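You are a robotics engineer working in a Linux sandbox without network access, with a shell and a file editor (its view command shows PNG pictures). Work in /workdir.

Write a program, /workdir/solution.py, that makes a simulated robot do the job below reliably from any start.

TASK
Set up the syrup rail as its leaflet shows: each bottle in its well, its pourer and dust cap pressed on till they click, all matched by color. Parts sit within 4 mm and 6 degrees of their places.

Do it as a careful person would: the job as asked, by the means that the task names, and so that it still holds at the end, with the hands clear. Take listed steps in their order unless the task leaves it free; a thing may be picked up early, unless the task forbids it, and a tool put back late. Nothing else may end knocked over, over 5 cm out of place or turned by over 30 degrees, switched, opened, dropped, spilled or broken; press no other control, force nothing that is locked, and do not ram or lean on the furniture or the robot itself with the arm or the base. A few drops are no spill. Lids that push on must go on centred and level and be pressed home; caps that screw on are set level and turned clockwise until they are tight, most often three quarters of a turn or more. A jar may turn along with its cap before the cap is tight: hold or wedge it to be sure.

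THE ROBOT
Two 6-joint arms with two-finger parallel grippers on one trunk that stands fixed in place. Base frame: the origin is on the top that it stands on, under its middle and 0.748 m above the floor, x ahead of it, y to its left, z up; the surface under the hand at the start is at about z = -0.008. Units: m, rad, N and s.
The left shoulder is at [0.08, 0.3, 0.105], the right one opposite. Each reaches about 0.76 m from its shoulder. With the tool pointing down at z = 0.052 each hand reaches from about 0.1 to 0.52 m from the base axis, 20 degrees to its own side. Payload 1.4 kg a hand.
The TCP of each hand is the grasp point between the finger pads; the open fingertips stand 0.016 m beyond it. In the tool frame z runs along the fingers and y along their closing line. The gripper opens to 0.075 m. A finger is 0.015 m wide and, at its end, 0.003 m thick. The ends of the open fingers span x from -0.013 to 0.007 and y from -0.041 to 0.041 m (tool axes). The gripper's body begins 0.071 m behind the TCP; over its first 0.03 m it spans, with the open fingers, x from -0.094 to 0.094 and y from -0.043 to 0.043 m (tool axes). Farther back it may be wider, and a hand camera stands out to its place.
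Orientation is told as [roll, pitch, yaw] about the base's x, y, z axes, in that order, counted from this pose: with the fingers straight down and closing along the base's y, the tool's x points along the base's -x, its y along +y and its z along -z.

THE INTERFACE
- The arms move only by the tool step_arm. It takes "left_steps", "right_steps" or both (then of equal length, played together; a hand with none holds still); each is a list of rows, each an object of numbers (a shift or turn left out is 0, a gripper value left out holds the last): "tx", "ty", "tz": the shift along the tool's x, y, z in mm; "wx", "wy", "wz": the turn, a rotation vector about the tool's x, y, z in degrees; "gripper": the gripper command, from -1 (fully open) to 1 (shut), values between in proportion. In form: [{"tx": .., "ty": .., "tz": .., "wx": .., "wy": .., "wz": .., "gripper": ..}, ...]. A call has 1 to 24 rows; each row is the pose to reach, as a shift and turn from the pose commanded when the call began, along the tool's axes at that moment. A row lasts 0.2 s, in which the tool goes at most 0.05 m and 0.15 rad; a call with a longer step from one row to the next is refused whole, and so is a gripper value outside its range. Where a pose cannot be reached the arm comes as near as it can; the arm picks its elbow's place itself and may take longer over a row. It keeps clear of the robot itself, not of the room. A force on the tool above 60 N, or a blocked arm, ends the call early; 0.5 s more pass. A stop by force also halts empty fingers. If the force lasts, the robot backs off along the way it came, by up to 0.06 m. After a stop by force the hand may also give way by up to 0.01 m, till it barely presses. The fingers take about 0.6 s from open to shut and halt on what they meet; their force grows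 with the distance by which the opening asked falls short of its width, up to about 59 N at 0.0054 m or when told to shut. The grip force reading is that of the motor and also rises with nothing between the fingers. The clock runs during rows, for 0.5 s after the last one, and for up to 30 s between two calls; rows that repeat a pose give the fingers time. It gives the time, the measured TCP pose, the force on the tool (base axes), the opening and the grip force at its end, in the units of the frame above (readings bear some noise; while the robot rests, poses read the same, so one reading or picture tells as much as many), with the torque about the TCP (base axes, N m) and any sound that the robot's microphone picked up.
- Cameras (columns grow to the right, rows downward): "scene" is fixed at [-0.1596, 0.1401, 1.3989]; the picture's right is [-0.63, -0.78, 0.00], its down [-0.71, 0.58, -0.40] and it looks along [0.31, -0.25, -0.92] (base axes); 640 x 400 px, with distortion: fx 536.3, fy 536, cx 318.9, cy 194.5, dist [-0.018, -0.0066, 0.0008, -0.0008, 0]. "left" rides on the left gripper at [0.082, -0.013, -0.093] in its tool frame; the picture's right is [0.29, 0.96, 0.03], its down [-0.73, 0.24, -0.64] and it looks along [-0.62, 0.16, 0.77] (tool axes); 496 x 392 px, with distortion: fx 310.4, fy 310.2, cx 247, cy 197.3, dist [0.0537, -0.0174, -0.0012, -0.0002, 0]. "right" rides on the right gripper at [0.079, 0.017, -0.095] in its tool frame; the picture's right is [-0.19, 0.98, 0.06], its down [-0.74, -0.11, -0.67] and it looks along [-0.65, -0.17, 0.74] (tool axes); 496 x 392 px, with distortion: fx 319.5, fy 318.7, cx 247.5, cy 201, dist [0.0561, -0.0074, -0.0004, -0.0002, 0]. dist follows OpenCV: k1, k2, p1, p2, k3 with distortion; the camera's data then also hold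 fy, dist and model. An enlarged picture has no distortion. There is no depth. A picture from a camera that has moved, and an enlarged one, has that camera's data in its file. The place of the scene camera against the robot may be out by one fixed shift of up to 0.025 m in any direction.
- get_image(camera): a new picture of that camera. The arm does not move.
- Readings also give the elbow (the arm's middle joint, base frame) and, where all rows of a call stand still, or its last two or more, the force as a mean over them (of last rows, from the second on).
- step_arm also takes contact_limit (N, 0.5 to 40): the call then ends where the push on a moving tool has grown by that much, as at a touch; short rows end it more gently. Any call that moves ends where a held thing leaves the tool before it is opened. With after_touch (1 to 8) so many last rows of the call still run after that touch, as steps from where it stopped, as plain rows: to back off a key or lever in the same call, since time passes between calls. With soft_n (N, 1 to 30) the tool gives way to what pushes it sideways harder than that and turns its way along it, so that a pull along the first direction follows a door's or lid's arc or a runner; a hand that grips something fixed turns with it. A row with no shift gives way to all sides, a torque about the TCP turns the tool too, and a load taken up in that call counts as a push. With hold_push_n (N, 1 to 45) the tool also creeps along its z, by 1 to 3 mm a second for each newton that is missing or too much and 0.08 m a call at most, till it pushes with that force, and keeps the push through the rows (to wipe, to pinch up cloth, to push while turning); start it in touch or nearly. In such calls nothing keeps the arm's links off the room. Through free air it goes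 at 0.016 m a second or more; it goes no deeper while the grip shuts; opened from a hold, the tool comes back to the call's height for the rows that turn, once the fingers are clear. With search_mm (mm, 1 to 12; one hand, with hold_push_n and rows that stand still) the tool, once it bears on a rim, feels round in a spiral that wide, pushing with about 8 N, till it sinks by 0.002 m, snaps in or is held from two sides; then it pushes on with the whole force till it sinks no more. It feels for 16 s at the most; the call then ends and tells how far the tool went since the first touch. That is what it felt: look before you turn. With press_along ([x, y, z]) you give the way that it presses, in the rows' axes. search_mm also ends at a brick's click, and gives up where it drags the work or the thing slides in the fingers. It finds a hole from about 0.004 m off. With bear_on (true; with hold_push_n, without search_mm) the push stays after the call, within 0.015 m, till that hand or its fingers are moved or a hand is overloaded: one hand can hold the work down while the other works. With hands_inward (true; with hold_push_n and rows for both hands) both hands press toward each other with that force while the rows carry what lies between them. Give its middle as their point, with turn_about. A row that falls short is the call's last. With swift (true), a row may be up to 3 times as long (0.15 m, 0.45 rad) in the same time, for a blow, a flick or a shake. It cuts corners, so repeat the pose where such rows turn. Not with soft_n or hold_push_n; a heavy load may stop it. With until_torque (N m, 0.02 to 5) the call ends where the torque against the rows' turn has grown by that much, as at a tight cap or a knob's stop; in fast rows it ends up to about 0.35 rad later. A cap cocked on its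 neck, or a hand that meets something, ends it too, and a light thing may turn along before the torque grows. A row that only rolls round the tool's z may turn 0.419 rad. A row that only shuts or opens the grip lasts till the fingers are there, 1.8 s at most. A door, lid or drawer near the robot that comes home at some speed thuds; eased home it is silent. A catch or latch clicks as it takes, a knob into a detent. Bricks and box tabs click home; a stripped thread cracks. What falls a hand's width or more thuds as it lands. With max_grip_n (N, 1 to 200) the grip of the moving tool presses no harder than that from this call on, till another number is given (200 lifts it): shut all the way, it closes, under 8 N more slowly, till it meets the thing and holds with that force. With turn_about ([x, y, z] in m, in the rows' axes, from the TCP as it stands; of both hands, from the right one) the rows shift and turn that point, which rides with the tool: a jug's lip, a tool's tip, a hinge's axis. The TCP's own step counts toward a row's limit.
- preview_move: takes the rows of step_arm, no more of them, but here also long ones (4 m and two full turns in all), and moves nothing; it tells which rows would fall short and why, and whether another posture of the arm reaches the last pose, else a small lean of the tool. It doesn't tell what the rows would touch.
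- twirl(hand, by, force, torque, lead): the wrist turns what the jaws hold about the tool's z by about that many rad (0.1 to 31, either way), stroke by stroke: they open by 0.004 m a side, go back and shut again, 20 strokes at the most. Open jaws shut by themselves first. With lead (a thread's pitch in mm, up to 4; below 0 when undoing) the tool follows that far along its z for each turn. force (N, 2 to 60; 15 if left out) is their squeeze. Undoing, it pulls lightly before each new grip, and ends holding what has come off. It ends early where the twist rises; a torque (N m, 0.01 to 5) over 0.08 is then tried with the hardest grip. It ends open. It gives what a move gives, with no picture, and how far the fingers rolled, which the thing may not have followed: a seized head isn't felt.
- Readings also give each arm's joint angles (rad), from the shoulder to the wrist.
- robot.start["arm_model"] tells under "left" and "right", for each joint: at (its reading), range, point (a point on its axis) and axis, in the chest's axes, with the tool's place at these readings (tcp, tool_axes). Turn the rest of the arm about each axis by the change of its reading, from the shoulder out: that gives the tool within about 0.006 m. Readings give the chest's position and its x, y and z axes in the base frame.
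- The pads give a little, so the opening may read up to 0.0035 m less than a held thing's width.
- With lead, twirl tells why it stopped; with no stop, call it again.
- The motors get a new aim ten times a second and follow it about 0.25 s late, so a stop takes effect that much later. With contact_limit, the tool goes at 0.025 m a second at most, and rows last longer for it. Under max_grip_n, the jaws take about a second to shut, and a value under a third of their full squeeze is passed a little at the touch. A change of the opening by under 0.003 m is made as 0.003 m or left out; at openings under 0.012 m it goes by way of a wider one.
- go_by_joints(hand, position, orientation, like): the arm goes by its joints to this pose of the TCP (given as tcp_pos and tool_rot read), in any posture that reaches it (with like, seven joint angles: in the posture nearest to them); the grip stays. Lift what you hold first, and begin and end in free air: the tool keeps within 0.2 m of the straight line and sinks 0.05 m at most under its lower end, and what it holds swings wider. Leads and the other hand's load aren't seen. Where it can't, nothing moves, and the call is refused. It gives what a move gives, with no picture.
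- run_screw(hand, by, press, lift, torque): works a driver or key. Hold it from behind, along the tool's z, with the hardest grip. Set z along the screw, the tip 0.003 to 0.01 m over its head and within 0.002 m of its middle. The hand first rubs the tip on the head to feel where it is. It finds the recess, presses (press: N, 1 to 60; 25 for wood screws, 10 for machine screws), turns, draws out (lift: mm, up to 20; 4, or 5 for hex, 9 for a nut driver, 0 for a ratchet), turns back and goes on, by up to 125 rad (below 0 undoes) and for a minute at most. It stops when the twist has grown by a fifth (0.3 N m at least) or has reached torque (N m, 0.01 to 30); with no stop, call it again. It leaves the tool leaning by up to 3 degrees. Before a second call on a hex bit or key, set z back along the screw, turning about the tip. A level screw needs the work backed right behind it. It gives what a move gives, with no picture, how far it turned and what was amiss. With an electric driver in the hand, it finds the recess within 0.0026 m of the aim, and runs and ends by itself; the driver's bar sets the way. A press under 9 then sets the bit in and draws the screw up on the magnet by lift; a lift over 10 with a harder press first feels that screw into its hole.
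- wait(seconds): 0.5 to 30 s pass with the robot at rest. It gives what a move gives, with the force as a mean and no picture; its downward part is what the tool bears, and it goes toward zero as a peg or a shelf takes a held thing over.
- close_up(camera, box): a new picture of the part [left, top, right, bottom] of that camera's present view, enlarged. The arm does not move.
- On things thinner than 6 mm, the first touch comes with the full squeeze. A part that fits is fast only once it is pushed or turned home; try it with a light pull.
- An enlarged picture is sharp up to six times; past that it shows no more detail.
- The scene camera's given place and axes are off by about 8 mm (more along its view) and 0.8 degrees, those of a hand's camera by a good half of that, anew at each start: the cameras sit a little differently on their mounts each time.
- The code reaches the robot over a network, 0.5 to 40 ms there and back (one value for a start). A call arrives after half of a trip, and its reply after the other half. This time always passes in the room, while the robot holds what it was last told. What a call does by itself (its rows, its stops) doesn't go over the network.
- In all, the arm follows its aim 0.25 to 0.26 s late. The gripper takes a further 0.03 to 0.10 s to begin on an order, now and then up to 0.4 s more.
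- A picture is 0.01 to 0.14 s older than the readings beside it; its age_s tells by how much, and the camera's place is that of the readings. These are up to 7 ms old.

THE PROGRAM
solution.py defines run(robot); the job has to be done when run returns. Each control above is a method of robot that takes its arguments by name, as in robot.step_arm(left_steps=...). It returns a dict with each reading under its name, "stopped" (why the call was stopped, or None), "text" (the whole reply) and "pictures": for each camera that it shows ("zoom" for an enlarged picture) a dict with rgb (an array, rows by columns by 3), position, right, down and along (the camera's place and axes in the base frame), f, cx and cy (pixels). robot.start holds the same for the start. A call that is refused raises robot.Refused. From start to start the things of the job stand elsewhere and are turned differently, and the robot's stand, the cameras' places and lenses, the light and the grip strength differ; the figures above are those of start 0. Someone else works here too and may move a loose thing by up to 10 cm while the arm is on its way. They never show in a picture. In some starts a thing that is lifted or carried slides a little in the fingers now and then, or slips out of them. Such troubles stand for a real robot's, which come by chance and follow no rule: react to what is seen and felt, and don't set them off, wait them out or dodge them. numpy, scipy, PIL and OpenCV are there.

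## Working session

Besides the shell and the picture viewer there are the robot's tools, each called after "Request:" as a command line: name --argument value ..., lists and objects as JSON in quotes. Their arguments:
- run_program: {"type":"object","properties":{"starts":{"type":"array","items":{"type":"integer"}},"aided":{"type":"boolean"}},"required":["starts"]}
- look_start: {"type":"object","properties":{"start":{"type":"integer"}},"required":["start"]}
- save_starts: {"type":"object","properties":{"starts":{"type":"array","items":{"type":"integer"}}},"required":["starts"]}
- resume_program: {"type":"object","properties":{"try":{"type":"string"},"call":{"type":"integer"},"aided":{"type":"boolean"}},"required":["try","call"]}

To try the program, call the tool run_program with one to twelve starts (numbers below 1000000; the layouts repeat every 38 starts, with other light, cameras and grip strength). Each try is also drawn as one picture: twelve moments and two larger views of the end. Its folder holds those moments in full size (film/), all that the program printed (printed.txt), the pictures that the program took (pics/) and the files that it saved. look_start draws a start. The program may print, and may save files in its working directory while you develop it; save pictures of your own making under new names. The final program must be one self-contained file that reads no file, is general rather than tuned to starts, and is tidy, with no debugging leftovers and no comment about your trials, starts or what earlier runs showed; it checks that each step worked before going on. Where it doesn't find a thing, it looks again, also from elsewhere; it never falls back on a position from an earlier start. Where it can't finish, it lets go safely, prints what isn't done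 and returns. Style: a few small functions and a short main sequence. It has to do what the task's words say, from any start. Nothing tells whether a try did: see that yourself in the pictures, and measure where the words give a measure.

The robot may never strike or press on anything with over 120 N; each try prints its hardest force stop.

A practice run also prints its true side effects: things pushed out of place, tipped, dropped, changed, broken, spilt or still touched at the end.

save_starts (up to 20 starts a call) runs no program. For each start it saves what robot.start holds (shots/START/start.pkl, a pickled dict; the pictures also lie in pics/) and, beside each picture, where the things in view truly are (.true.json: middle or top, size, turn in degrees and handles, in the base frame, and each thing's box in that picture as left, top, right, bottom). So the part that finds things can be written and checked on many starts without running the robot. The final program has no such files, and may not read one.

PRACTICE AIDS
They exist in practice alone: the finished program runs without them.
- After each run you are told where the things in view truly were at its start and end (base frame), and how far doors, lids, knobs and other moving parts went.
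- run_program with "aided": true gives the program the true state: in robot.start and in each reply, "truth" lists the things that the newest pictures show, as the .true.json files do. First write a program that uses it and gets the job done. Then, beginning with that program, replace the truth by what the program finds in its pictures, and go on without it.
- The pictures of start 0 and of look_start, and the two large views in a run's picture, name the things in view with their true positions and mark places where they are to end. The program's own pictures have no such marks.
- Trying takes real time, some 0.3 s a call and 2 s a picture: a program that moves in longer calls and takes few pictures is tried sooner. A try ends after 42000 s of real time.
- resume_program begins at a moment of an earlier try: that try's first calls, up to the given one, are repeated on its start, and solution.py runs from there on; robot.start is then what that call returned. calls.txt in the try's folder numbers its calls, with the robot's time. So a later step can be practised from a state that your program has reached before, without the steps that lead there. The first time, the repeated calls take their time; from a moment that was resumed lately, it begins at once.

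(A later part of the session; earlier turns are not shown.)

Request:
run_program --starts '[3044,3045,3059,3074,3076,3077,3063,3058,3056,3068,3049,3057]' --aided false

```text
start 3044: the program ran to its end; ended at 1923 s after 1359 calls; force stops 0; side effects: none; picture: runs/053_start3044/film.png
truly, at the start (base frame, m): syrup rail middle [0.34, -0.112, 0.022], turned -95.0 degrees; mint bottle middle [0.277, 0.164, 0.077], turned 3.0 degrees; grenadine bottle middle [0.411, 0.228, 0.077], turned 137.0 degrees; honey bottle middle [0.376, 0.129, 0.077], turned 1.0 degrees; curacao bottle middle [0.312, 0.263, 0.077], turned 28.0 degrees; green pourer middle [0.413, -0.484, 0.021], turned -107.0 degrees; green dust cap middle [0.246, -0.368, 0.014], turned -35.0 degrees; red pourer middle [0.41, -0.352, 0.021], turned -154.0 degrees; red dust cap middle [0.231, -0.555, 0.014], turned -68.0 degrees; yellow pourer middle [0.368, -0.663, 0.013], turned 100.0 degrees; yellow dust cap middle [0.307, -0.324, 0.014], turned -126.0 degrees; blue pourer middle [0.338, -0.427, 0.021], turned 170.0 degrees; blue dust cap middle [0.172, -0.411, 0.006], turned -19.0 degrees; syrup bottle board middle [0.344, 0.196, 0.006], turned -109.0 degrees; folded green t-shirt middle [0.103, -0.74, 0.026]; folded green t-shirt middle [0.11, -0.735, 0.007]
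truly, at the end (base frame, m): syrup rail middle [0.34, -0.112, 0.022], turned -95.0 degrees; mint bottle middle [0.35, -0.001, 0.082], turned -67.0 degrees; grenadine bottle middle [0.344, -0.077, 0.082], turned 51.0 degrees; honey bottle middle [0.338, -0.15, 0.082], turned 38.0 degrees; curacao bottle middle [0.332, -0.222, 0.082], turned 42.0 degrees; green pourer middle [0.35, -0.001, 0.168], turned -169.0 degrees; green dust cap middle [0.35, -0.001, 0.193], turned -157.0 degrees; red pourer middle [0.344, -0.077, 0.168], turned 171.0 degrees; red dust cap middle [0.344, -0.077, 0.193], turned -138.0 degrees; yellow pourer middle [0.338, -0.15, 0.168], turned 132.0 degrees; yellow dust cap middle [0.338, -0.15, 0.193], turned 163.0 degrees; blue pourer middle [0.332, -0.222, 0.168], turned -139.0 degrees; blue dust cap middle [0.332, -0.222, 0.193], turned -71.0 degrees; folded green t-shirt middle [0.103, -0.74, 0.026]; folded green t-shirt middle [0.11, -0.735, 0.007]; pourer board middle [0.317, -0.443, 0.013], turned -100.0 degrees

start 3045: the program ran to its end; ended at 1378 s after 1048 calls; force stops 0; side effects: none; picture: runs/053_start3045/film.png
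truly, at the start (base frame, m): syrup rail middle [0.324, 0.059, 0.019], turned 3.0 degrees; mint bottle middle [0.361, 0.292, 0.072], turned -176.0 degrees; grenadine bottle middle [0.238, 0.313, 0.071], turned -82.0 degrees; honey bottle middle [0.135, 0.189, 0.019], turned -65.0 degrees; curacao bottle middle [0.332, 0.487, 0.019], turned -172.0 degrees; green pourer middle [0.423, -0.335, 0.019], turned 9.0 degrees; green dust cap middle [0.331, -0.262, 0.021], turned -165.0 degrees; red pourer middle [0.442, -0.15, 0.011], turned 83.0 degrees; yellow pourer middle [0.499, -0.423, 0.011], turned -20.0 degrees; yellow dust cap middle [0.267, -0.192, 0.004], turned 116.0 degrees; blue pourer middle [0.389, -0.243, 0.019], turned -144.0 degrees; blue dust cap middle [0.276, -0.325, 0.004], turned -180.0 degrees; pourer board middle [0.399, -0.294, 0.011], turned -78.0 degrees; syrup bottle board middle [0.297, 0.276, 0.005], turned -77.0 degrees; syrup rail leaflet middle [0.592, -0.001, 0.126], turned -80.0 degrees; green t-shirt middle [0.606, -0.64, 0.038], its own corners (two of the hem, then the upper outer ends) [[0.466, -0.616, -0.001], [0.604, -0.622, -0.002], [0.532, -0.728, 0.0], [0.526, -0.572, -0.002]], the middle of its top edge [0.746, -0.629, 0.006], 13% lying open
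truly, at the end (base frame, m): syrup rail middle [0.324, 0.059, 0.019], turned 3.0 degrees; mint bottle middle [0.22, 0.054, 0.075], turned 38.0 degrees; grenadine bottle middle [0.29, 0.058, 0.075], turned -120.0 degrees; honey bottle middle [0.358, 0.062, 0.075], turned 123.0 degrees; curacao bottle middle [0.426, 0.065, 0.075], turned 73.0 degrees; green pourer middle [0.22, 0.054, 0.155], turned -134.0 degrees; green dust cap middle [0.22, 0.054, 0.178], turned -49.0 degrees; red pourer middle [0.29, 0.058, 0.155], turned 140.0 degrees; red dust cap middle [0.29, 0.058, 0.178], turned -129.0 degrees; yellow pourer middle [0.358, 0.062, 0.155], turned -142.0 degrees; yellow dust cap middle [0.358, 0.062, 0.178], turned -3.0 degrees; blue pourer middle [0.426, 0.065, 0.155], turned -132.0 degrees; blue dust cap middle [0.426, 0.065, 0.178], turned -100.0 degrees; folded green t-shirt middle [0.253, -0.696, 0.025]; folded green t-shirt middle [0.262, -0.695, 0.007]; syrup bottle board middle [0.297, 0.276, 0.005], turned -77.0 degrees

start 3059: the program ran to its end; ended at 1465 s after 1075 calls; force stops 0; side effects: none; picture: runs/053_start3059/film.png
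truly, at the start (base frame, m): syrup rail middle [0.319, 0.16, 0.016], turned -80.0 degrees; mint bottle middle [0.208, 0.376, 0.069], turned -104.0 degrees; grenadine bottle middle [0.151, 0.617, 0.017], turned -162.0 degrees; honey bottle middle [0.334, 0.477, 0.069], turned -20.0 degrees; curacao bottle middle [0.306, 0.399, 0.069], turned -179.0 degrees; green pourer middle [0.449, -0.18, 0.015], turned 35.0 degrees; green dust cap middle [0.219, -0.185, 0.0], turned 38.0 degrees; red pourer middle [0.421, -0.07, 0.015], turned -134.0 degrees; red dust cap middle [0.245, -0.242, 0.004], turned 179.0 degrees; yellow pourer middle [0.382, -0.337, 0.01], turned 18.0 degrees; yellow dust cap middle [0.329, -0.118, 0.008], turned -164.0 degrees; blue pourer middle [0.388, -0.114, 0.035], turned 100.0 degrees; blue dust cap middle [0.28, -0.176, 0.008], turned 166.0 degrees; pourer board middle [0.353, -0.165, 0.007], turned -88.0 degrees; syrup rail leaflet middle [0.544, 0.167, 0.118], turned -75.0 degrees; syrup bottle board middle [0.245, 0.437, 0.001], turned -77.0 degrees
truly, at the end (base frame, m): syrup rail middle [0.319, 0.16, 0.016], turned -80.0 degrees; mint bottle middle [0.299, 0.265, 0.073], turned -174.0 degrees; grenadine bottle middle [0.312, 0.194, 0.073], turned 152.0 degrees; honey bottle middle [0.325, 0.126, 0.073], turned -115.0 degrees; curacao bottle middle [0.338, 0.057, 0.073], turned 110.0 degrees; green pourer middle [0.299, 0.265, 0.157], turned -102.0 degrees; green dust cap middle [0.299, 0.265, 0.181], turned -39.0 degrees; red pourer middle [0.312, 0.194, 0.157], turned -167.0 degrees; red dust cap middle [0.312, 0.194, 0.181], turned -146.0 degrees; yellow pourer middle [0.325, 0.126, 0.157], turned 133.0 degrees; yellow dust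 cap middle [0.325, 0.126, 0.181], turned -143.0 degrees; blue pourer middle [0.338, 0.057, 0.157], turned 74.0 degrees; blue dust cap middle [0.338, 0.057, 0.181], turned -149.0 degrees; folded green t-shirt middle [0.232, -0.568, 0.021]; folded green t-shirt middle [0.234, -0.56, 0.002]; syrup bottle board middle [0.245, 0.437, 0.001], turned -77.0 degrees

start 3074: the program ran to its end; ended at 1737 s after 1246 calls; force stops 0; side effects: none; picture: runs/053_start3074/film.png
truly, at the start (base frame, m): syrup rail middle [0.321, -0.188, 0.017], turned -98.0 degrees; mint bottle middle [0.324, 0.21, 0.074], turned 125.0 degrees; grenadine bottle middle [0.42, 0.024, 0.074], turned -21.0 degrees; honey bottle middle [0.315, 0.048, 0.074], turned 128.0 degrees; curacao bottle middle [0.444, 0.29, 0.017], turned 160.0 degrees; green pourer middle [0.375, -0.523, 0.008], turned -10.0 degrees; green dust cap middle [0.178, -0.405, 0.009], turned -123.0 degrees; red dust cap middle [0.139, -0.517, 0.007], turned 139.0 degrees; yellow pourer middle [0.35, -0.698, 0.008], turned 109.0 degrees; yellow dust cap middle [0.204, -0.372, 0.01], turned -161.0 degrees; blue pourer middle [0.386, -0.453, 0.017], turned 24.0 degrees; blue dust cap middle [0.251, -0.467, 0.01], turned 170.0 degrees; pourer board middle [0.267, -0.476, 0.008], turned -104.0 degrees; syrup bottle board middle [0.379, 0.089, 0.002], turned -103.0 degrees; folded green t-shirt middle [0.01, -0.744, 0.021]; folded green t-shirt middle [0.018, -0.741, 0.003]
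truly, at the end (base frame, m): syrup rail middle [0.321, -0.188, 0.017], turned -98.0 degrees; mint bottle middle [0.337, -0.076, 0.079], turned 113.0 degrees; grenadine bottle middle [0.325, -0.15, 0.079], turned -35.0 degrees; honey bottle middle [0.317, -0.225, 0.079], turned 175.0 degrees; curacao bottle middle [0.307, -0.299, 0.079], turned 26.0 degrees; green pourer middle [0.337, -0.076, 0.167], turned -156.0 degrees; green dust cap middle [0.337, -0.076, 0.193], turned 171.0 degrees; red pourer middle [0.325, -0.15, 0.167], turned 150.0 degrees; red dust cap middle [0.325, -0.15, 0.193], turned -176.0 degrees; yellow pourer middle [0.317, -0.225, 0.167], turned 102.0 degrees; yellow dust cap middle [0.317, -0.225, 0.193], turned 174.0 degrees; blue pourer middle [0.307, -0.299, 0.167], turned -160.0 degrees; blue dust cap middle [0.307, -0.299, 0.193], turned 145.0 degrees; pourer board middle [0.267, -0.476, 0.008], turned -104.0 degrees; folded green t-shirt middle [0.01, -0.744, 0.021]; folded green t-shirt middle [0.018, -0.741, 0.003]

start 3076: the program ran to its end; ended at 1615 s after 1139 calls; force stops 0; side effects: none; picture: runs/053_start3076/film.png
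truly, at the start (base frame, m): syrup rail middle [0.288, -0.133, 0.016], turned -95.0 degrees; mint bottle middle [0.324, 0.125, 0.071], turned -89.0 degrees; grenadine bottle middle [0.218, 0.228, 0.071], turned -89.0 degrees; honey bottle middle [0.182, 0.076, 0.071], turned -92.0 degrees; curacao bottle middle [0.463, 0.185, 0.016], turned 98.0 degrees; green pourer middle [0.267, -0.496, 0.036], turned 142.0 degrees; green dust cap middle [0.176, -0.432, 0.008], turned 17.0 degrees; red pourer middle [0.369, -0.366, 0.016], turned -68.0 degrees; red dust cap middle [0.208, -0.534, 0.008], turned 174.0 degrees; yellow pourer middle [0.268, -0.591, 0.015], turned 45.0 degrees; blue pourer middle [0.376, -0.454, 0.007], turned -70.0 degrees; blue dust cap middle [0.052, -0.468, 0.0], turned -166.0 degrees; syrup bottle board middle [0.271, 0.176, 0.001], turned -89.0 degrees; syrup rail leaflet middle [0.532, -0.119, 0.124], turned -90.0 degrees; pourer board middle [0.249, -0.46, 0.007], turned -104.0 degrees
truly, at the end (base frame, m): syrup rail middle [0.288, -0.133, 0.016], turned -95.0 degrees; mint bottle middle [0.298, -0.023, 0.076], turned -22.0 degrees; grenadine bottle middle [0.292, -0.095, 0.076], turned -145.0 degrees; honey bottle middle [0.285, -0.168, 0.076], turned -129.0 degrees; curacao bottle middle [0.277, -0.241, 0.076], turned -4.0 degrees; green pourer middle [0.298, -0.023, 0.162], turned -133.0 degrees; green dust cap middle [0.298, -0.023, 0.186], turned -166.0 degrees; red pourer middle [0.292, -0.095, 0.162], turned -127.0 degrees; red dust cap middle [0.292, -0.095, 0.186], turned 165.0 degrees; yellow pourer middle [0.285, -0.168, 0.162], turned 138.0 degrees; yellow dust cap middle [0.286, -0.168, 0.186], turned -169.0 degrees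; blue pourer middle [0.277, -0.241, 0.162], turned 125.0 degrees; blue dust cap middle [0.277, -0.241, 0.186], turned -165.0 degrees; pourer board middle [0.249, -0.46, 0.007], turned -104.0 degrees; folded green t-shirt middle [0.065, -0.79, 0.021]; folded green t-shirt middle [0.07, -0.783, 0.002]

start 3077: the program ran to its end; ended at 2011 s after 1399 calls; force stops 0; side effects: none; picture: runs/053_start3077/film.png
truly, at the start (base frame, m): syrup rail middle [0.298, -0.263, 0.018], turned -89.0 degrees; mint bottle middle [0.381, -0.011, 0.067], turned 75.0 degrees; grenadine bottle middle [0.189, 0.144, 0.017], turned -104.0 degrees; honey bottle middle [0.23, -0.034, 0.06], turned -82.0 degrees; curacao bottle middle [0.536, 0.034, 0.017], turned 73.0 degrees; green dust cap middle [0.126, -0.548, 0.011], turned -150.0 degrees; red pourer middle [0.315, -0.443, 0.013], turned 25.0 degrees; red dust cap middle [0.051, -0.61, 0.003], turned 141.0 degrees; yellow pourer middle [0.172, -0.712, 0.009], turned -105.0 degrees; blue pourer middle [0.278, -0.554, 0.017], turned 86.0 degrees; blue dust cap middle [0.141, -0.615, 0.011], turned -66.0 degrees; syrup rail leaflet middle [0.505, -0.285, 0.128], turned -109.0 degrees; syrup bottle board middle [0.353, 0.049, 0.004], turned -109.0 degrees; pourer board middle [0.177, -0.563, 0.01], turned -103.0 degrees
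truly, at the end (base frame, m): syrup rail middle [0.298, -0.263, 0.018], turned -89.0 degrees; mint bottle middle [0.296, -0.165, 0.071], turned 87.0 degrees; grenadine bottle middle [0.298, -0.231, 0.071], turned 174.0 degrees; honey bottle middle [0.298, -0.295, 0.071], turned -148.0 degrees; curacao bottle middle [0.301, -0.362, 0.071], turned 104.0 degrees; green pourer middle [0.296, -0.165, 0.148], turned 113.0 degrees; green dust cap middle [0.296, -0.165, 0.17], turned -104.0 degrees; red pourer middle [0.298, -0.231, 0.148], turned 76.0 degrees; red dust cap middle [0.298, -0.231, 0.17], turned 32.0 degrees; yellow pourer middle [0.298, -0.295, 0.148], turned 26.0 degrees; yellow dust cap middle [0.298, -0.295, 0.17], turned 170.0 degrees; blue pourer middle [0.301, -0.362, 0.148], turned 153.0 degrees; blue dust cap middle [0.301, -0.362, 0.17], turned 125.0 degrees; pourer board middle [0.177, -0.563, 0.01], turned -103.0 degrees

start 3063: the program ran to its end; ended at 1874 s after 1354 calls; force stops 0; side effects: none; picture: runs/053_start3063/film.png
truly, at the start (base frame, m): syrup rail middle [0.353, 0.103, 0.02], turned -82.0 degrees; mint bottle middle [0.517, 0.39, 0.021], turned -90.0 degrees; grenadine bottle middle [0.094, 0.446, 0.019], turned 96.0 degrees; curacao bottle middle [0.326, 0.489, 0.077], turned -109.0 degrees; green pourer middle [0.479, -0.207, 0.019], turned -95.0 degrees; green dust cap middle [0.352, -0.151, 0.012], turned -138.0 degrees; red pourer middle [0.479, -0.063, 0.019], turned 111.0 degrees; red dust cap middle [0.387, -0.28, 0.012], turned 167.0 degrees; yellow pourer middle [0.519, -0.265, 0.019], turned 41.0 degrees; yellow dust cap middle [0.307, -0.106, 0.012], turned 145.0 degrees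; blue pourer middle [0.448, -0.164, 0.041], turned 14.0 degrees; blue dust cap middle [0.315, -0.247, 0.012], turned -107.0 degrees; pourer board middle [0.401, -0.206, 0.011], turned -78.0 degrees; syrup bottle board middle [0.313, 0.386, 0.004], turned -87.0 degrees; syrup rail leaflet middle [0.611, 0.134, 0.119], turned -82.0 degrees; green t-shirt middle [0.605, -0.54, 0.036], its own corners (two of the hem, then the upper outer ends) [[0.465, -0.515, -0.003], [0.603, -0.522, -0.003], [0.53, -0.627, -0.002], [0.526, -0.471, -0.004]], the middle of its top edge [0.745, -0.53, 0.005], 13% lying open
truly, at the end (base frame, m): syrup rail middle [0.353, 0.103, 0.02], turned -82.0 degrees; mint bottle middle [0.338, 0.216, 0.081], turned -95.0 degrees; grenadine bottle middle [0.349, 0.142, 0.081], turned -71.0 degrees; honey bottle middle [0.359, 0.067, 0.081], turned -138.0 degrees; curacao bottle middle [0.367, -0.009, 0.081], turned -164.0 degrees; green pourer middle [0.338, 0.216, 0.17], turned -118.0 degrees; green dust cap middle [0.338, 0.216, 0.196], turned -139.0 degrees; red pourer middle [0.349, 0.142, 0.17], turned -172.0 degrees; red dust cap middle [0.349, 0.142, 0.196], turned -169.0 degrees; yellow pourer middle [0.359, 0.067, 0.17], turned -169.0 degrees; yellow dust cap middle [0.359, 0.067, 0.196], turned -145.0 degrees; blue pourer middle [0.367, -0.009, 0.17], turned 38.0 degrees; blue dust cap middle [0.367, -0.009, 0.196], turned 150.0 degrees; folded green t-shirt middle [0.236, -0.578, 0.024]; folded green t-shirt middle [0.236, -0.57, 0.005]; syrup bottle board middle [0.313, 0.386, 0.004], turned -87.0 degrees

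start 3058: the program ran to its end; ended at 1653 s after 1235 calls; force stops 0; side effects: none; picture: runs/053_start3058/film.png
truly, at the start (base frame, m): syrup rail middle [0.261, -0.15, 0.017], turned -94.0 degrees; mint bottle middle [0.375, 0.038, 0.069], turned -36.0 degrees; grenadine bottle middle [0.441, 0.145, 0.069], turned 92.0 degrees; honey bottle middle [0.236, 0.073, 0.061], turned 64.0 degrees; curacao bottle middle [0.345, 0.161, 0.069], turned 147.0 degrees; green pourer middle [0.424, -0.625, 0.009], turned 101.0 degrees; green dust cap middle [0.165, -0.381, 0.002], turned 123.0 degrees; red pourer middle [0.381, -0.379, 0.009], turned 92.0 degrees; red dust cap middle [0.149, -0.588, 0.003], turned -109.0 degrees; yellow pourer middle [0.251, -0.557, 0.037], turned -131.0 degrees; yellow dust cap middle [0.23, -0.329, 0.01], turned 38.0 degrees; blue pourer middle [0.252, -0.439, 0.017], turned 4.0 degrees; blue dust cap middle [0.167, -0.492, 0.01], turned 139.0 degrees; syrup rail leaflet middle [0.554, -0.234, 0.124], turned -104.0 degrees; syrup bottle board middle [0.385, 0.105, 0.003], turned -99.0 degrees; pourer board middle [0.251, -0.459, 0.009], turned -120.0 degrees
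truly, at the end (base frame, m): syrup rail middle [0.261, -0.15, 0.017], turned -94.0 degrees; grenadine bottle middle [0.264, -0.116, 0.073], turned 107.0 degrees; honey bottle middle [0.259, -0.184, 0.073], turned 132.0 degrees; curacao bottle middle [0.253, -0.252, 0.073], turned 175.0 degrees; green dust cap middle [0.269, -0.048, 0.176], turned 174.0 degrees; yellow dust cap middle [0.259, -0.184, 0.176], turned 167.0 degrees; blue pourer middle [0.253, -0.252, 0.153], turned 140.0 degrees; blue dust cap middle [0.253, -0.252, 0.176], turned 88.0 degrees; pourer board middle [0.257, -0.455, 0.009], turned -121.0 degrees; folded green t-shirt middle [-0.02, -0.762, 0.024]; folded green t-shirt middle [-0.014, -0.756, 0.005]

start 3056: the program ran to its end; ended at 2927 s after 1877 calls; force stops 0; side effects: none; picture: runs/053_start3056/film.png
truly, at the start (base frame, m): syrup rail middle [0.28, -0.149, 0.018], turned -89.0 degrees; mint bottle middle [0.443, 0.027, 0.059], turned -91.0 degrees; grenadine bottle middle [0.113, 0.166, 0.018], turned -88.0 degrees; honey bottle middle [0.237, 0.072, 0.071], turned -100.0 degrees; curacao bottle middle [0.285, 0.31, 0.018], turned -172.0 degrees; green pourer middle [0.324, -0.49, 0.037], turned -158.0 degrees; green dust cap middle [0.289, -0.405, 0.011], turned -121.0 degrees; red pourer middle [0.378, -0.344, 0.017], turned -170.0 degrees; red dust cap middle [0.178, -0.575, 0.003], turned -24.0 degrees; yellow pourer middle [0.378, -0.551, 0.017], turned 164.0 degrees; blue pourer middle [0.389, -0.429, 0.017], turned 32.0 degrees; syrup rail leaflet middle [0.539, -0.16, 0.128], turned -90.0 degrees; pourer board middle [0.302, -0.452, 0.01], turned -96.0 degrees; syrup bottle board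 middle [0.29, 0.118, 0.004], turned -94.0 degrees
truly, at the end (base frame, m): syrup rail middle [0.308, -0.162, 0.018], turned -90.0 degrees; grenadine bottle middle [0.309, -0.127, 0.075], turned 8.0 degrees; honey bottle middle [0.309, -0.197, 0.075], turned -172.0 degrees; curacao bottle middle [0.307, -0.266, 0.075], turned -32.0 degrees; red dust cap middle [0.309, -0.127, 0.18], turned 171.0 degrees; yellow pourer middle [0.309, -0.197, 0.157], turned 146.0 degrees; yellow dust cap middle [0.309, -0.197, 0.18], turned -179.0 degrees; blue pourer middle [0.307, -0.266, 0.157], turned 36.0 degrees; blue dust cap middle [0.307, -0.266, 0.18], turned 85.0 degrees; pourer board middle [0.302, -0.452, 0.01], turned -96.0 degrees; folded green t-shirt middle [0.105, -0.788, 0.024]; folded green t-shirt middle [0.111, -0.782, 0.005]

start 3068: the program ran to its end; ended at 1958 s after 1382 calls; force stops 0; side effects: none; picture: runs/053_start3068/film.png
truly, at the start (base frame, m): syrup rail middle [0.266, -0.122, 0.018], turned -14.0 degrees; mint bottle middle [0.222, 0.15, 0.07], turned 89.0 degrees; grenadine bottle middle [0.193, 0.245, 0.07], turned 51.0 degrees; honey bottle middle [0.283, 0.222, 0.07], turned 35.0 degrees; curacao bottle middle [0.363, 0.328, 0.063], turned 19.0 degrees; green pourer middle [0.372, -0.406, 0.018], turned -128.0 degrees; green dust cap middle [0.252, -0.33, 0.011], turned -86.0 degrees; red pourer middle [0.381, -0.277, 0.018], turned -135.0 degrees; red dust cap middle [0.261, -0.445, 0.011], turned -15.0 degrees; yellow pourer middle [0.41, -0.512, 0.009], turned 8.0 degrees; yellow dust cap middle [0.257, -0.295, 0.011], turned 41.0 degrees; blue pourer middle [0.639, -0.306, 0.01], turned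 14.0 degrees; blue dust cap middle [0.269, -0.398, 0.011], turned 62.0 degrees; pourer board middle [0.345, -0.384, 0.01], turned -93.0 degrees; syrup bottle board middle [0.255, 0.212, 0.004], turned -73.0 degrees; syrup rail leaflet middle [0.532, 0.035, 0.126], turned -86.0 degrees
truly, at the end (base frame, m): syrup rail middle [0.266, -0.123, 0.018], turned -14.0 degrees; mint bottle middle [0.164, -0.098, 0.074], turned -24.0 degrees; grenadine bottle middle [0.231, -0.115, 0.074], turned 84.0 degrees; honey bottle middle [0.298, -0.131, 0.074], turned -114.0 degrees; curacao bottle middle [0.367, -0.147, 0.074], turned -69.0 degrees; green pourer middle [0.164, -0.098, 0.156], turned 102.0 degrees; green dust cap middle [0.164, -0.098, 0.179], turned 105.0 degrees; red pourer middle [0.231, -0.115, 0.156], turned 115.0 degrees; red dust cap middle [0.231, -0.115, 0.179], turned -99.0 degrees; yellow pourer middle [0.298, -0.131, 0.156], turned -95.0 degrees; yellow dust cap middle [0.298, -0.131, 0.179], turned -130.0 degrees; blue pourer middle [0.367, -0.147, 0.156], turned 50.0 degrees; blue dust cap middle [0.367, -0.147, 0.179], turned -131.0 degrees; folded green t-shirt middle [0.199, -0.784, 0.024]; folded green t-shirt middle [0.203, -0.776, 0.005]; pourer board middle [0.344, -0.384, 0.01], turned -93.0 degrees

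start 3049: the program ran to its end; ended at 2076 s after 1495 calls; force stops 0; side effects: none; picture: runs/053_start3049/film.png
truly, at the start (base frame, m): syrup rail middle [0.294, -0.199, 0.021], turned 14.0 degrees; mint bottle middle [0.458, -0.066, 0.067], turned -92.0 degrees; grenadine bottle middle [0.38, 0.26, 0.021], turned 1.0 degrees; honey bottle middle [0.354, 0.008, 0.076], turned -72.0 degrees; curacao bottle middle [0.593, 0.126, 0.021], turned -85.0 degrees; green pourer middle [0.216, -0.625, 0.02], turned -57.0 degrees; green dust cap middle [0.15, -0.467, 0.014], turned -61.0 degrees; red pourer middle [0.361, -0.441, 0.013], turned -59.0 degrees; red dust cap middle [0.118, -0.611, 0.014], turned -44.0 degrees; yellow pourer middle [0.236, -0.682, 0.02], turned 67.0 degrees; blue pourer middle [0.353, -0.538, 0.013], turned -55.0 degrees; blue dust cap middle [0.129, -0.581, 0.014], turned 110.0 degrees; syrup rail leaflet middle [0.553, -0.297, 0.129], turned -103.0 degrees; syrup bottle board middle [0.401, 0.063, 0.006], turned -85.0 degrees; pourer board middle [0.219, -0.547, 0.013], turned -113.0 degrees
truly, at the end (base frame, m): syrup rail middle [0.294, -0.199, 0.021], turned 14.0 degrees; mint bottle middle [0.19, -0.225, 0.08], turned -129.0 degrees; grenadine bottle middle [0.26, -0.207, 0.08], turned 106.0 degrees; honey bottle middle [0.329, -0.19, 0.08], turned 176.0 degrees; curacao bottle middle [0.399, -0.172, 0.08], turned 137.0 degrees; green pourer middle [0.19, -0.225, 0.164], turned 107.0 degrees; green dust cap middle [0.19, -0.225, 0.188], turned 122.0 degrees; red pourer middle [0.26, -0.207, 0.164], turned 99.0 degrees; red dust cap middle [0.26, -0.207, 0.188], turned 98.0 degrees; yellow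 pourer middle [0.329, -0.19, 0.164], turned 90.0 degrees; yellow dust cap middle [0.329, -0.19, 0.188], turned -15.0 degrees; blue pourer middle [0.399, -0.172, 0.164], turned -92.0 degrees; blue dust cap middle [0.399, -0.172, 0.188], turned -115.0 degrees; pourer board middle [0.219, -0.547, 0.013], turned -113.0 degrees; folded green t-shirt middle [-0.032, -0.824, 0.026]; folded green t-shirt middle [-0.023, -0.824, 0.008]

start 3057: the program ran to its end; ended at 1928 s after 1337 calls; force stops 0; side effects: none; picture: runs/053_start3057/film.png
truly, at the start (base frame, m): syrup rail middle [0.331, -0.167, 0.019], turned -91.0 degrees; mint bottle middle [0.478, -0.11, 0.018], turned -6.0 degrees; grenadine bottle middle [0.176, 0.161, 0.018], turned -84.0 degrees; honey bottle middle [0.307, 0.042, 0.068], turned -84.0 degrees; curacao bottle middle [0.535, 0.155, 0.02], turned -89.0 degrees; green pourer middle [0.407, -0.575, 0.011], turned 122.0 degrees; green dust cap middle [0.218, -0.603, 0.012], turned -3.0 degrees; red pourer middle [0.392, -0.402, 0.011], turned -43.0 degrees; red dust cap middle [0.208, -0.45, 0.012], turned 29.0 degrees; yellow pourer middle [0.4, -0.652, 0.011], turned 173.0 degrees; yellow dust cap middle [0.215, -0.402, 0.012], turned 24.0 degrees; blue pourer middle [0.452, -0.467, 0.013], turned 165.0 degrees; blue dust cap middle [0.224, -0.558, 0.012], turned 53.0 degrees; pourer board middle [0.287, -0.509, 0.011], turned -90.0 degrees; syrup bottle board middle [0.353, 0.089, 0.005], turned -90.0 degrees; folded green t-shirt middle [0.088, -0.837, 0.007]
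truly, at the end (base frame, m): syrup rail middle [0.331, -0.167, 0.019], turned -91.0 degrees; mint bottle middle [0.332, -0.069, 0.072], turned 56.0 degrees; grenadine bottle middle [0.333, -0.134, 0.072], turned 17.0 degrees; honey bottle middle [0.332, -0.2, 0.072], turned 9.0 degrees; curacao bottle middle [0.329, -0.267, 0.072], turned -154.0 degrees; green pourer middle [0.332, -0.069, 0.149], turned 128.0 degrees; green dust cap middle [0.332, -0.069, 0.171], turned -135.0 degrees; red pourer middle [0.333, -0.134, 0.149], turned 146.0 degrees; red dust cap middle [0.333, -0.134, 0.171], turned -161.0 degrees; yellow pourer middle [0.332, -0.2, 0.149], turned -98.0 degrees; yellow dust cap middle [0.332, -0.2, 0.171], turned -159.0 degrees; blue pourer middle [0.329, -0.267, 0.149], turned 41.0 degrees; blue dust cap middle [0.329, -0.267, 0.171], turned 147.0 degrees; pourer board middle [0.287, -0.509, 0.011], turned -90.0 degrees; folded green t-shirt middle [0.082, -0.843, 0.026]; folded green t-shirt middle [0.088, -0.837, 0.007]
```

```bash
cd /workdir && cmp solution.py final_053.py && echo same; ls runs/053_start3058 runs/053_start3056; ls runs/053_start3058/film runs/053_start3056/film; ls runs/053_start3058/pics | tail -12; ls runs/053_start3056/pics | tail -12; cat runs/053_start3058/printed.txt | tail -20; cat runs/053_start3056/printed.txt | tail -20
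```

```text
same
runs/053_start3056:
calls.txt
film
film.png
pics
printed.txt
solution.py

runs/053_start3058:
calls.txt
film
film.png
pics
printed.txt
solution.py
runs/053_start3056/film:
00_0s.png
01_49s.png
02_126s.png
03_199s.png
04_423s.png
05_691s.png
06_970s.png
07_1212s.png
08_1660s.png
09_2057s.png
10_2666s.png
11_2927s.png

runs/053_start3058/film:
00_0s.png
01_52s.png
02_106s.png
03_152s.png
04_237s.png
05_381s.png
06_580s.png
07_757s.png
08_932s.png
09_1090s.png
10_1343s.png
11_1653s.png
980_zoom.json
980_zoom.png
982_zoom.json
982_zoom.png
986_zoom.json
986_zoom.png
990_zoom.json
990_zoom.png
994_zoom.json
994_zoom.png
999_zoom.json
999_zoom.png
961_zoom.json
961_zoom.png
983_zoom.json
983_zoom.png
984_zoom.json
984_zoom.png
987_zoom.json
987_zoom.png
988_zoom.json
988_zoom.png
998_zoom.json
998_zoom.png
```

View /workdir/runs/053_start3058/film.png

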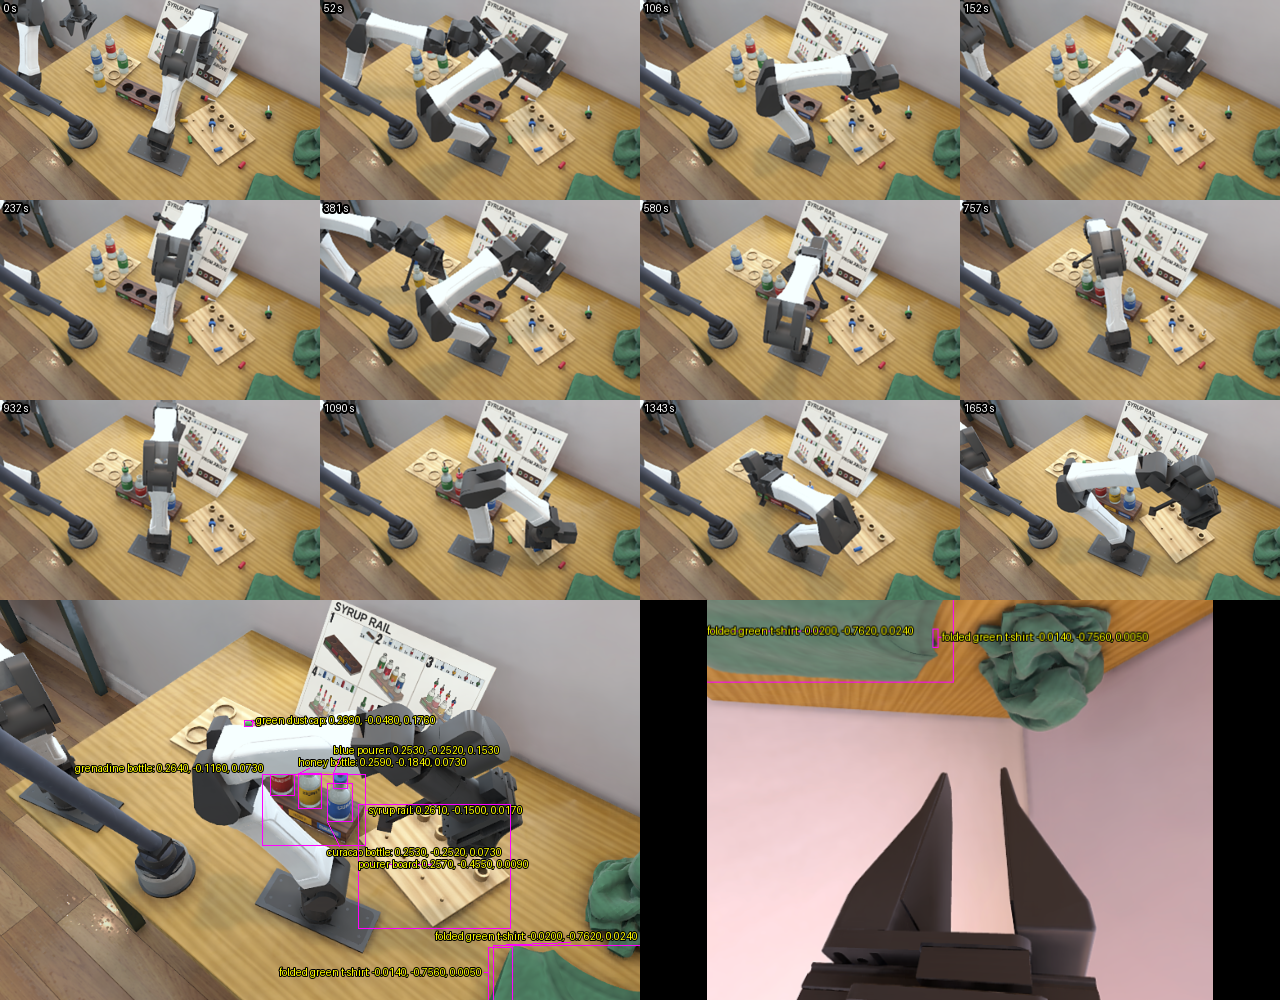

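View /workdir/runs/053_start3056/film.png

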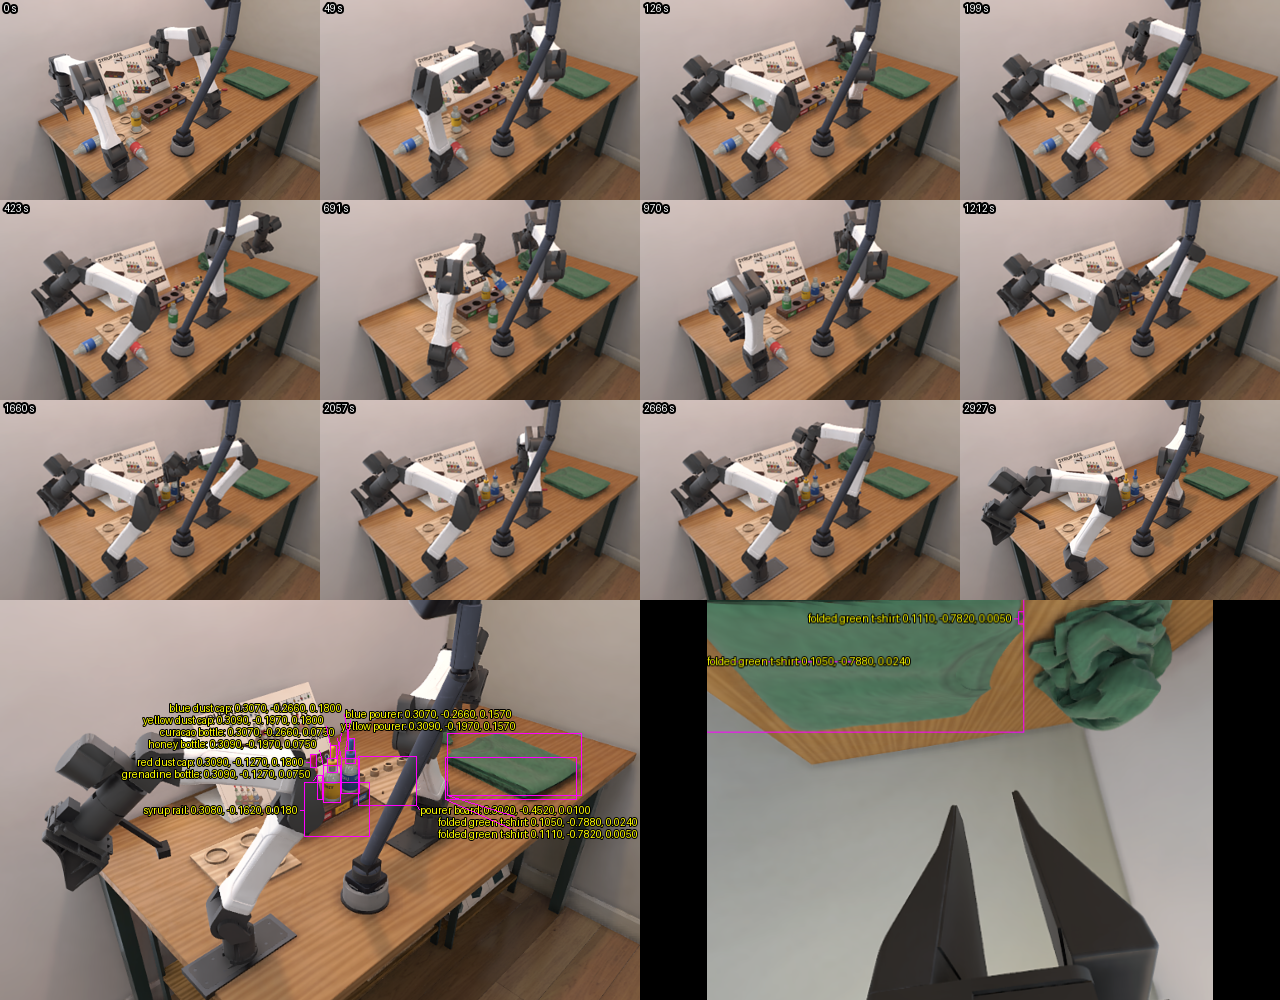

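```bash
cd /workdir && cat tmp/zm.py; for s in 3058 3056; do echo == $s; ls runs/053_start$s/pics/*.png | sed 's/.*\///' | sort -n | tail -30 | tr '\n' ' '; echo; tail -5 runs/053_start$s/calls.txt; grep -ci click runs/053_start$s/calls.txt; done
```

```text
import sys
from PIL import Image, ImageDraw
run, out, cols = sys.argv[1], sys.argv[2], int(sys.argv[3])
ns = sys.argv[4:]
w = 1600 // cols; h = int(w * 0.79)
M = Image.new('RGB', (w * cols, h * ((len(ns) + cols - 1) // cols)))
for i, n in enumerate(ns):
    t = Image.open(f'runs/{run}/pics/{int(n):03d}_zoom.png').convert('RGB'); t.thumbnail((w, h))
    ImageDraw.Draw(t).text((5, 5), n, fill='cyan'); M.paste(t, (w * (i % cols), h * (i // cols)))
M.save(out)
== 3058
1143_zoom.png 1145_zoom.png 1158_zoom.png 1159_zoom.png 1162_zoom.png 1163_zoom.png 1173_zoom.png 1175_zoom.png 1188_zoom.png 1189_zoom.png 1193_zoom.png 1194_zoom.png 1206_zoom.png 1208_zoom.png 1214_zoom.png 1232_zoom.png 1233_zoom.png 1236_zoom.png 1237_zoom.png 1249_zoom.png 1251_zoom.png 1261_zoom.png 1264_zoom.png 1268_zoom.png 1273_zoom.png 1274_zoom.png 1276_zoom.png 1277_zoom.png 1286_zoom.png 1288_zoom.png 
1231 1643.8 s step_arm
1232 1645.8 s step_arm
1233 1649.3 s step_arm
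1234 1651.0 s step_arm
1235 1652.6 s step_arm
0
== 3056
1746_zoom.png 1747_zoom.png 1756_zoom.png 1758_zoom.png 1783_zoom.png 1785_zoom.png 1807_zoom.png 1808_zoom.png 1811_zoom.png 1812_zoom.png 1822_zoom.png 1824_zoom.png 1829_zoom.png 1848_zoom.png 1849_zoom.png 1852_zoom.png 1853_zoom.png 1864_zoom.png 1866_zoom.png 1872_zoom.png 1879_zoom.png 1883_zoom.png 1888_zoom.png 1889_zoom.png 1891_zoom.png 1892_zoom.png 1903_zoom.png 1905_zoom.png 1930_zoom.png 1932_zoom.png 
1873 2921.7 s step_arm
1874 2922.6 s step_arm
1875 2923.9 s step_arm
1876 2925.5 s step_arm
1877 2927.0 s step_arm
0
```

```bash
cd /workdir && python tmp/zm.py 053_start3058 tmp/e3058.png 4 1143 1145 1173 1175 1206 1208 1249 1251 1276 1277 1286 1288; python tmp/zm.py 053_start3056 tmp/e3056.png 4 1756 1758 1783 1785 1822 1824 1864 1866 1903 1905 1930 1932; grep -n "^def run" -A45 solution.py
```

```text
1962:def run(robot):
1963-    room = Room(robot)
1964-    try:
1965-        raise_arms(room)
1966-        learn_arms(room)
1967-        for kind in BAND:
1968-            install(room, kind)
1969-        stand_clear(room)
1970-    except (Trouble, robot.Refused) as trouble:
1971-        print("Not finished:", trouble)
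1972-    for kind, colour in itertools.product(BAND, COLOURS):
1973-        if (kind, colour) not in room.done:
1974-            print(f"Not finished: the {colour} {kind} is not home.")
```

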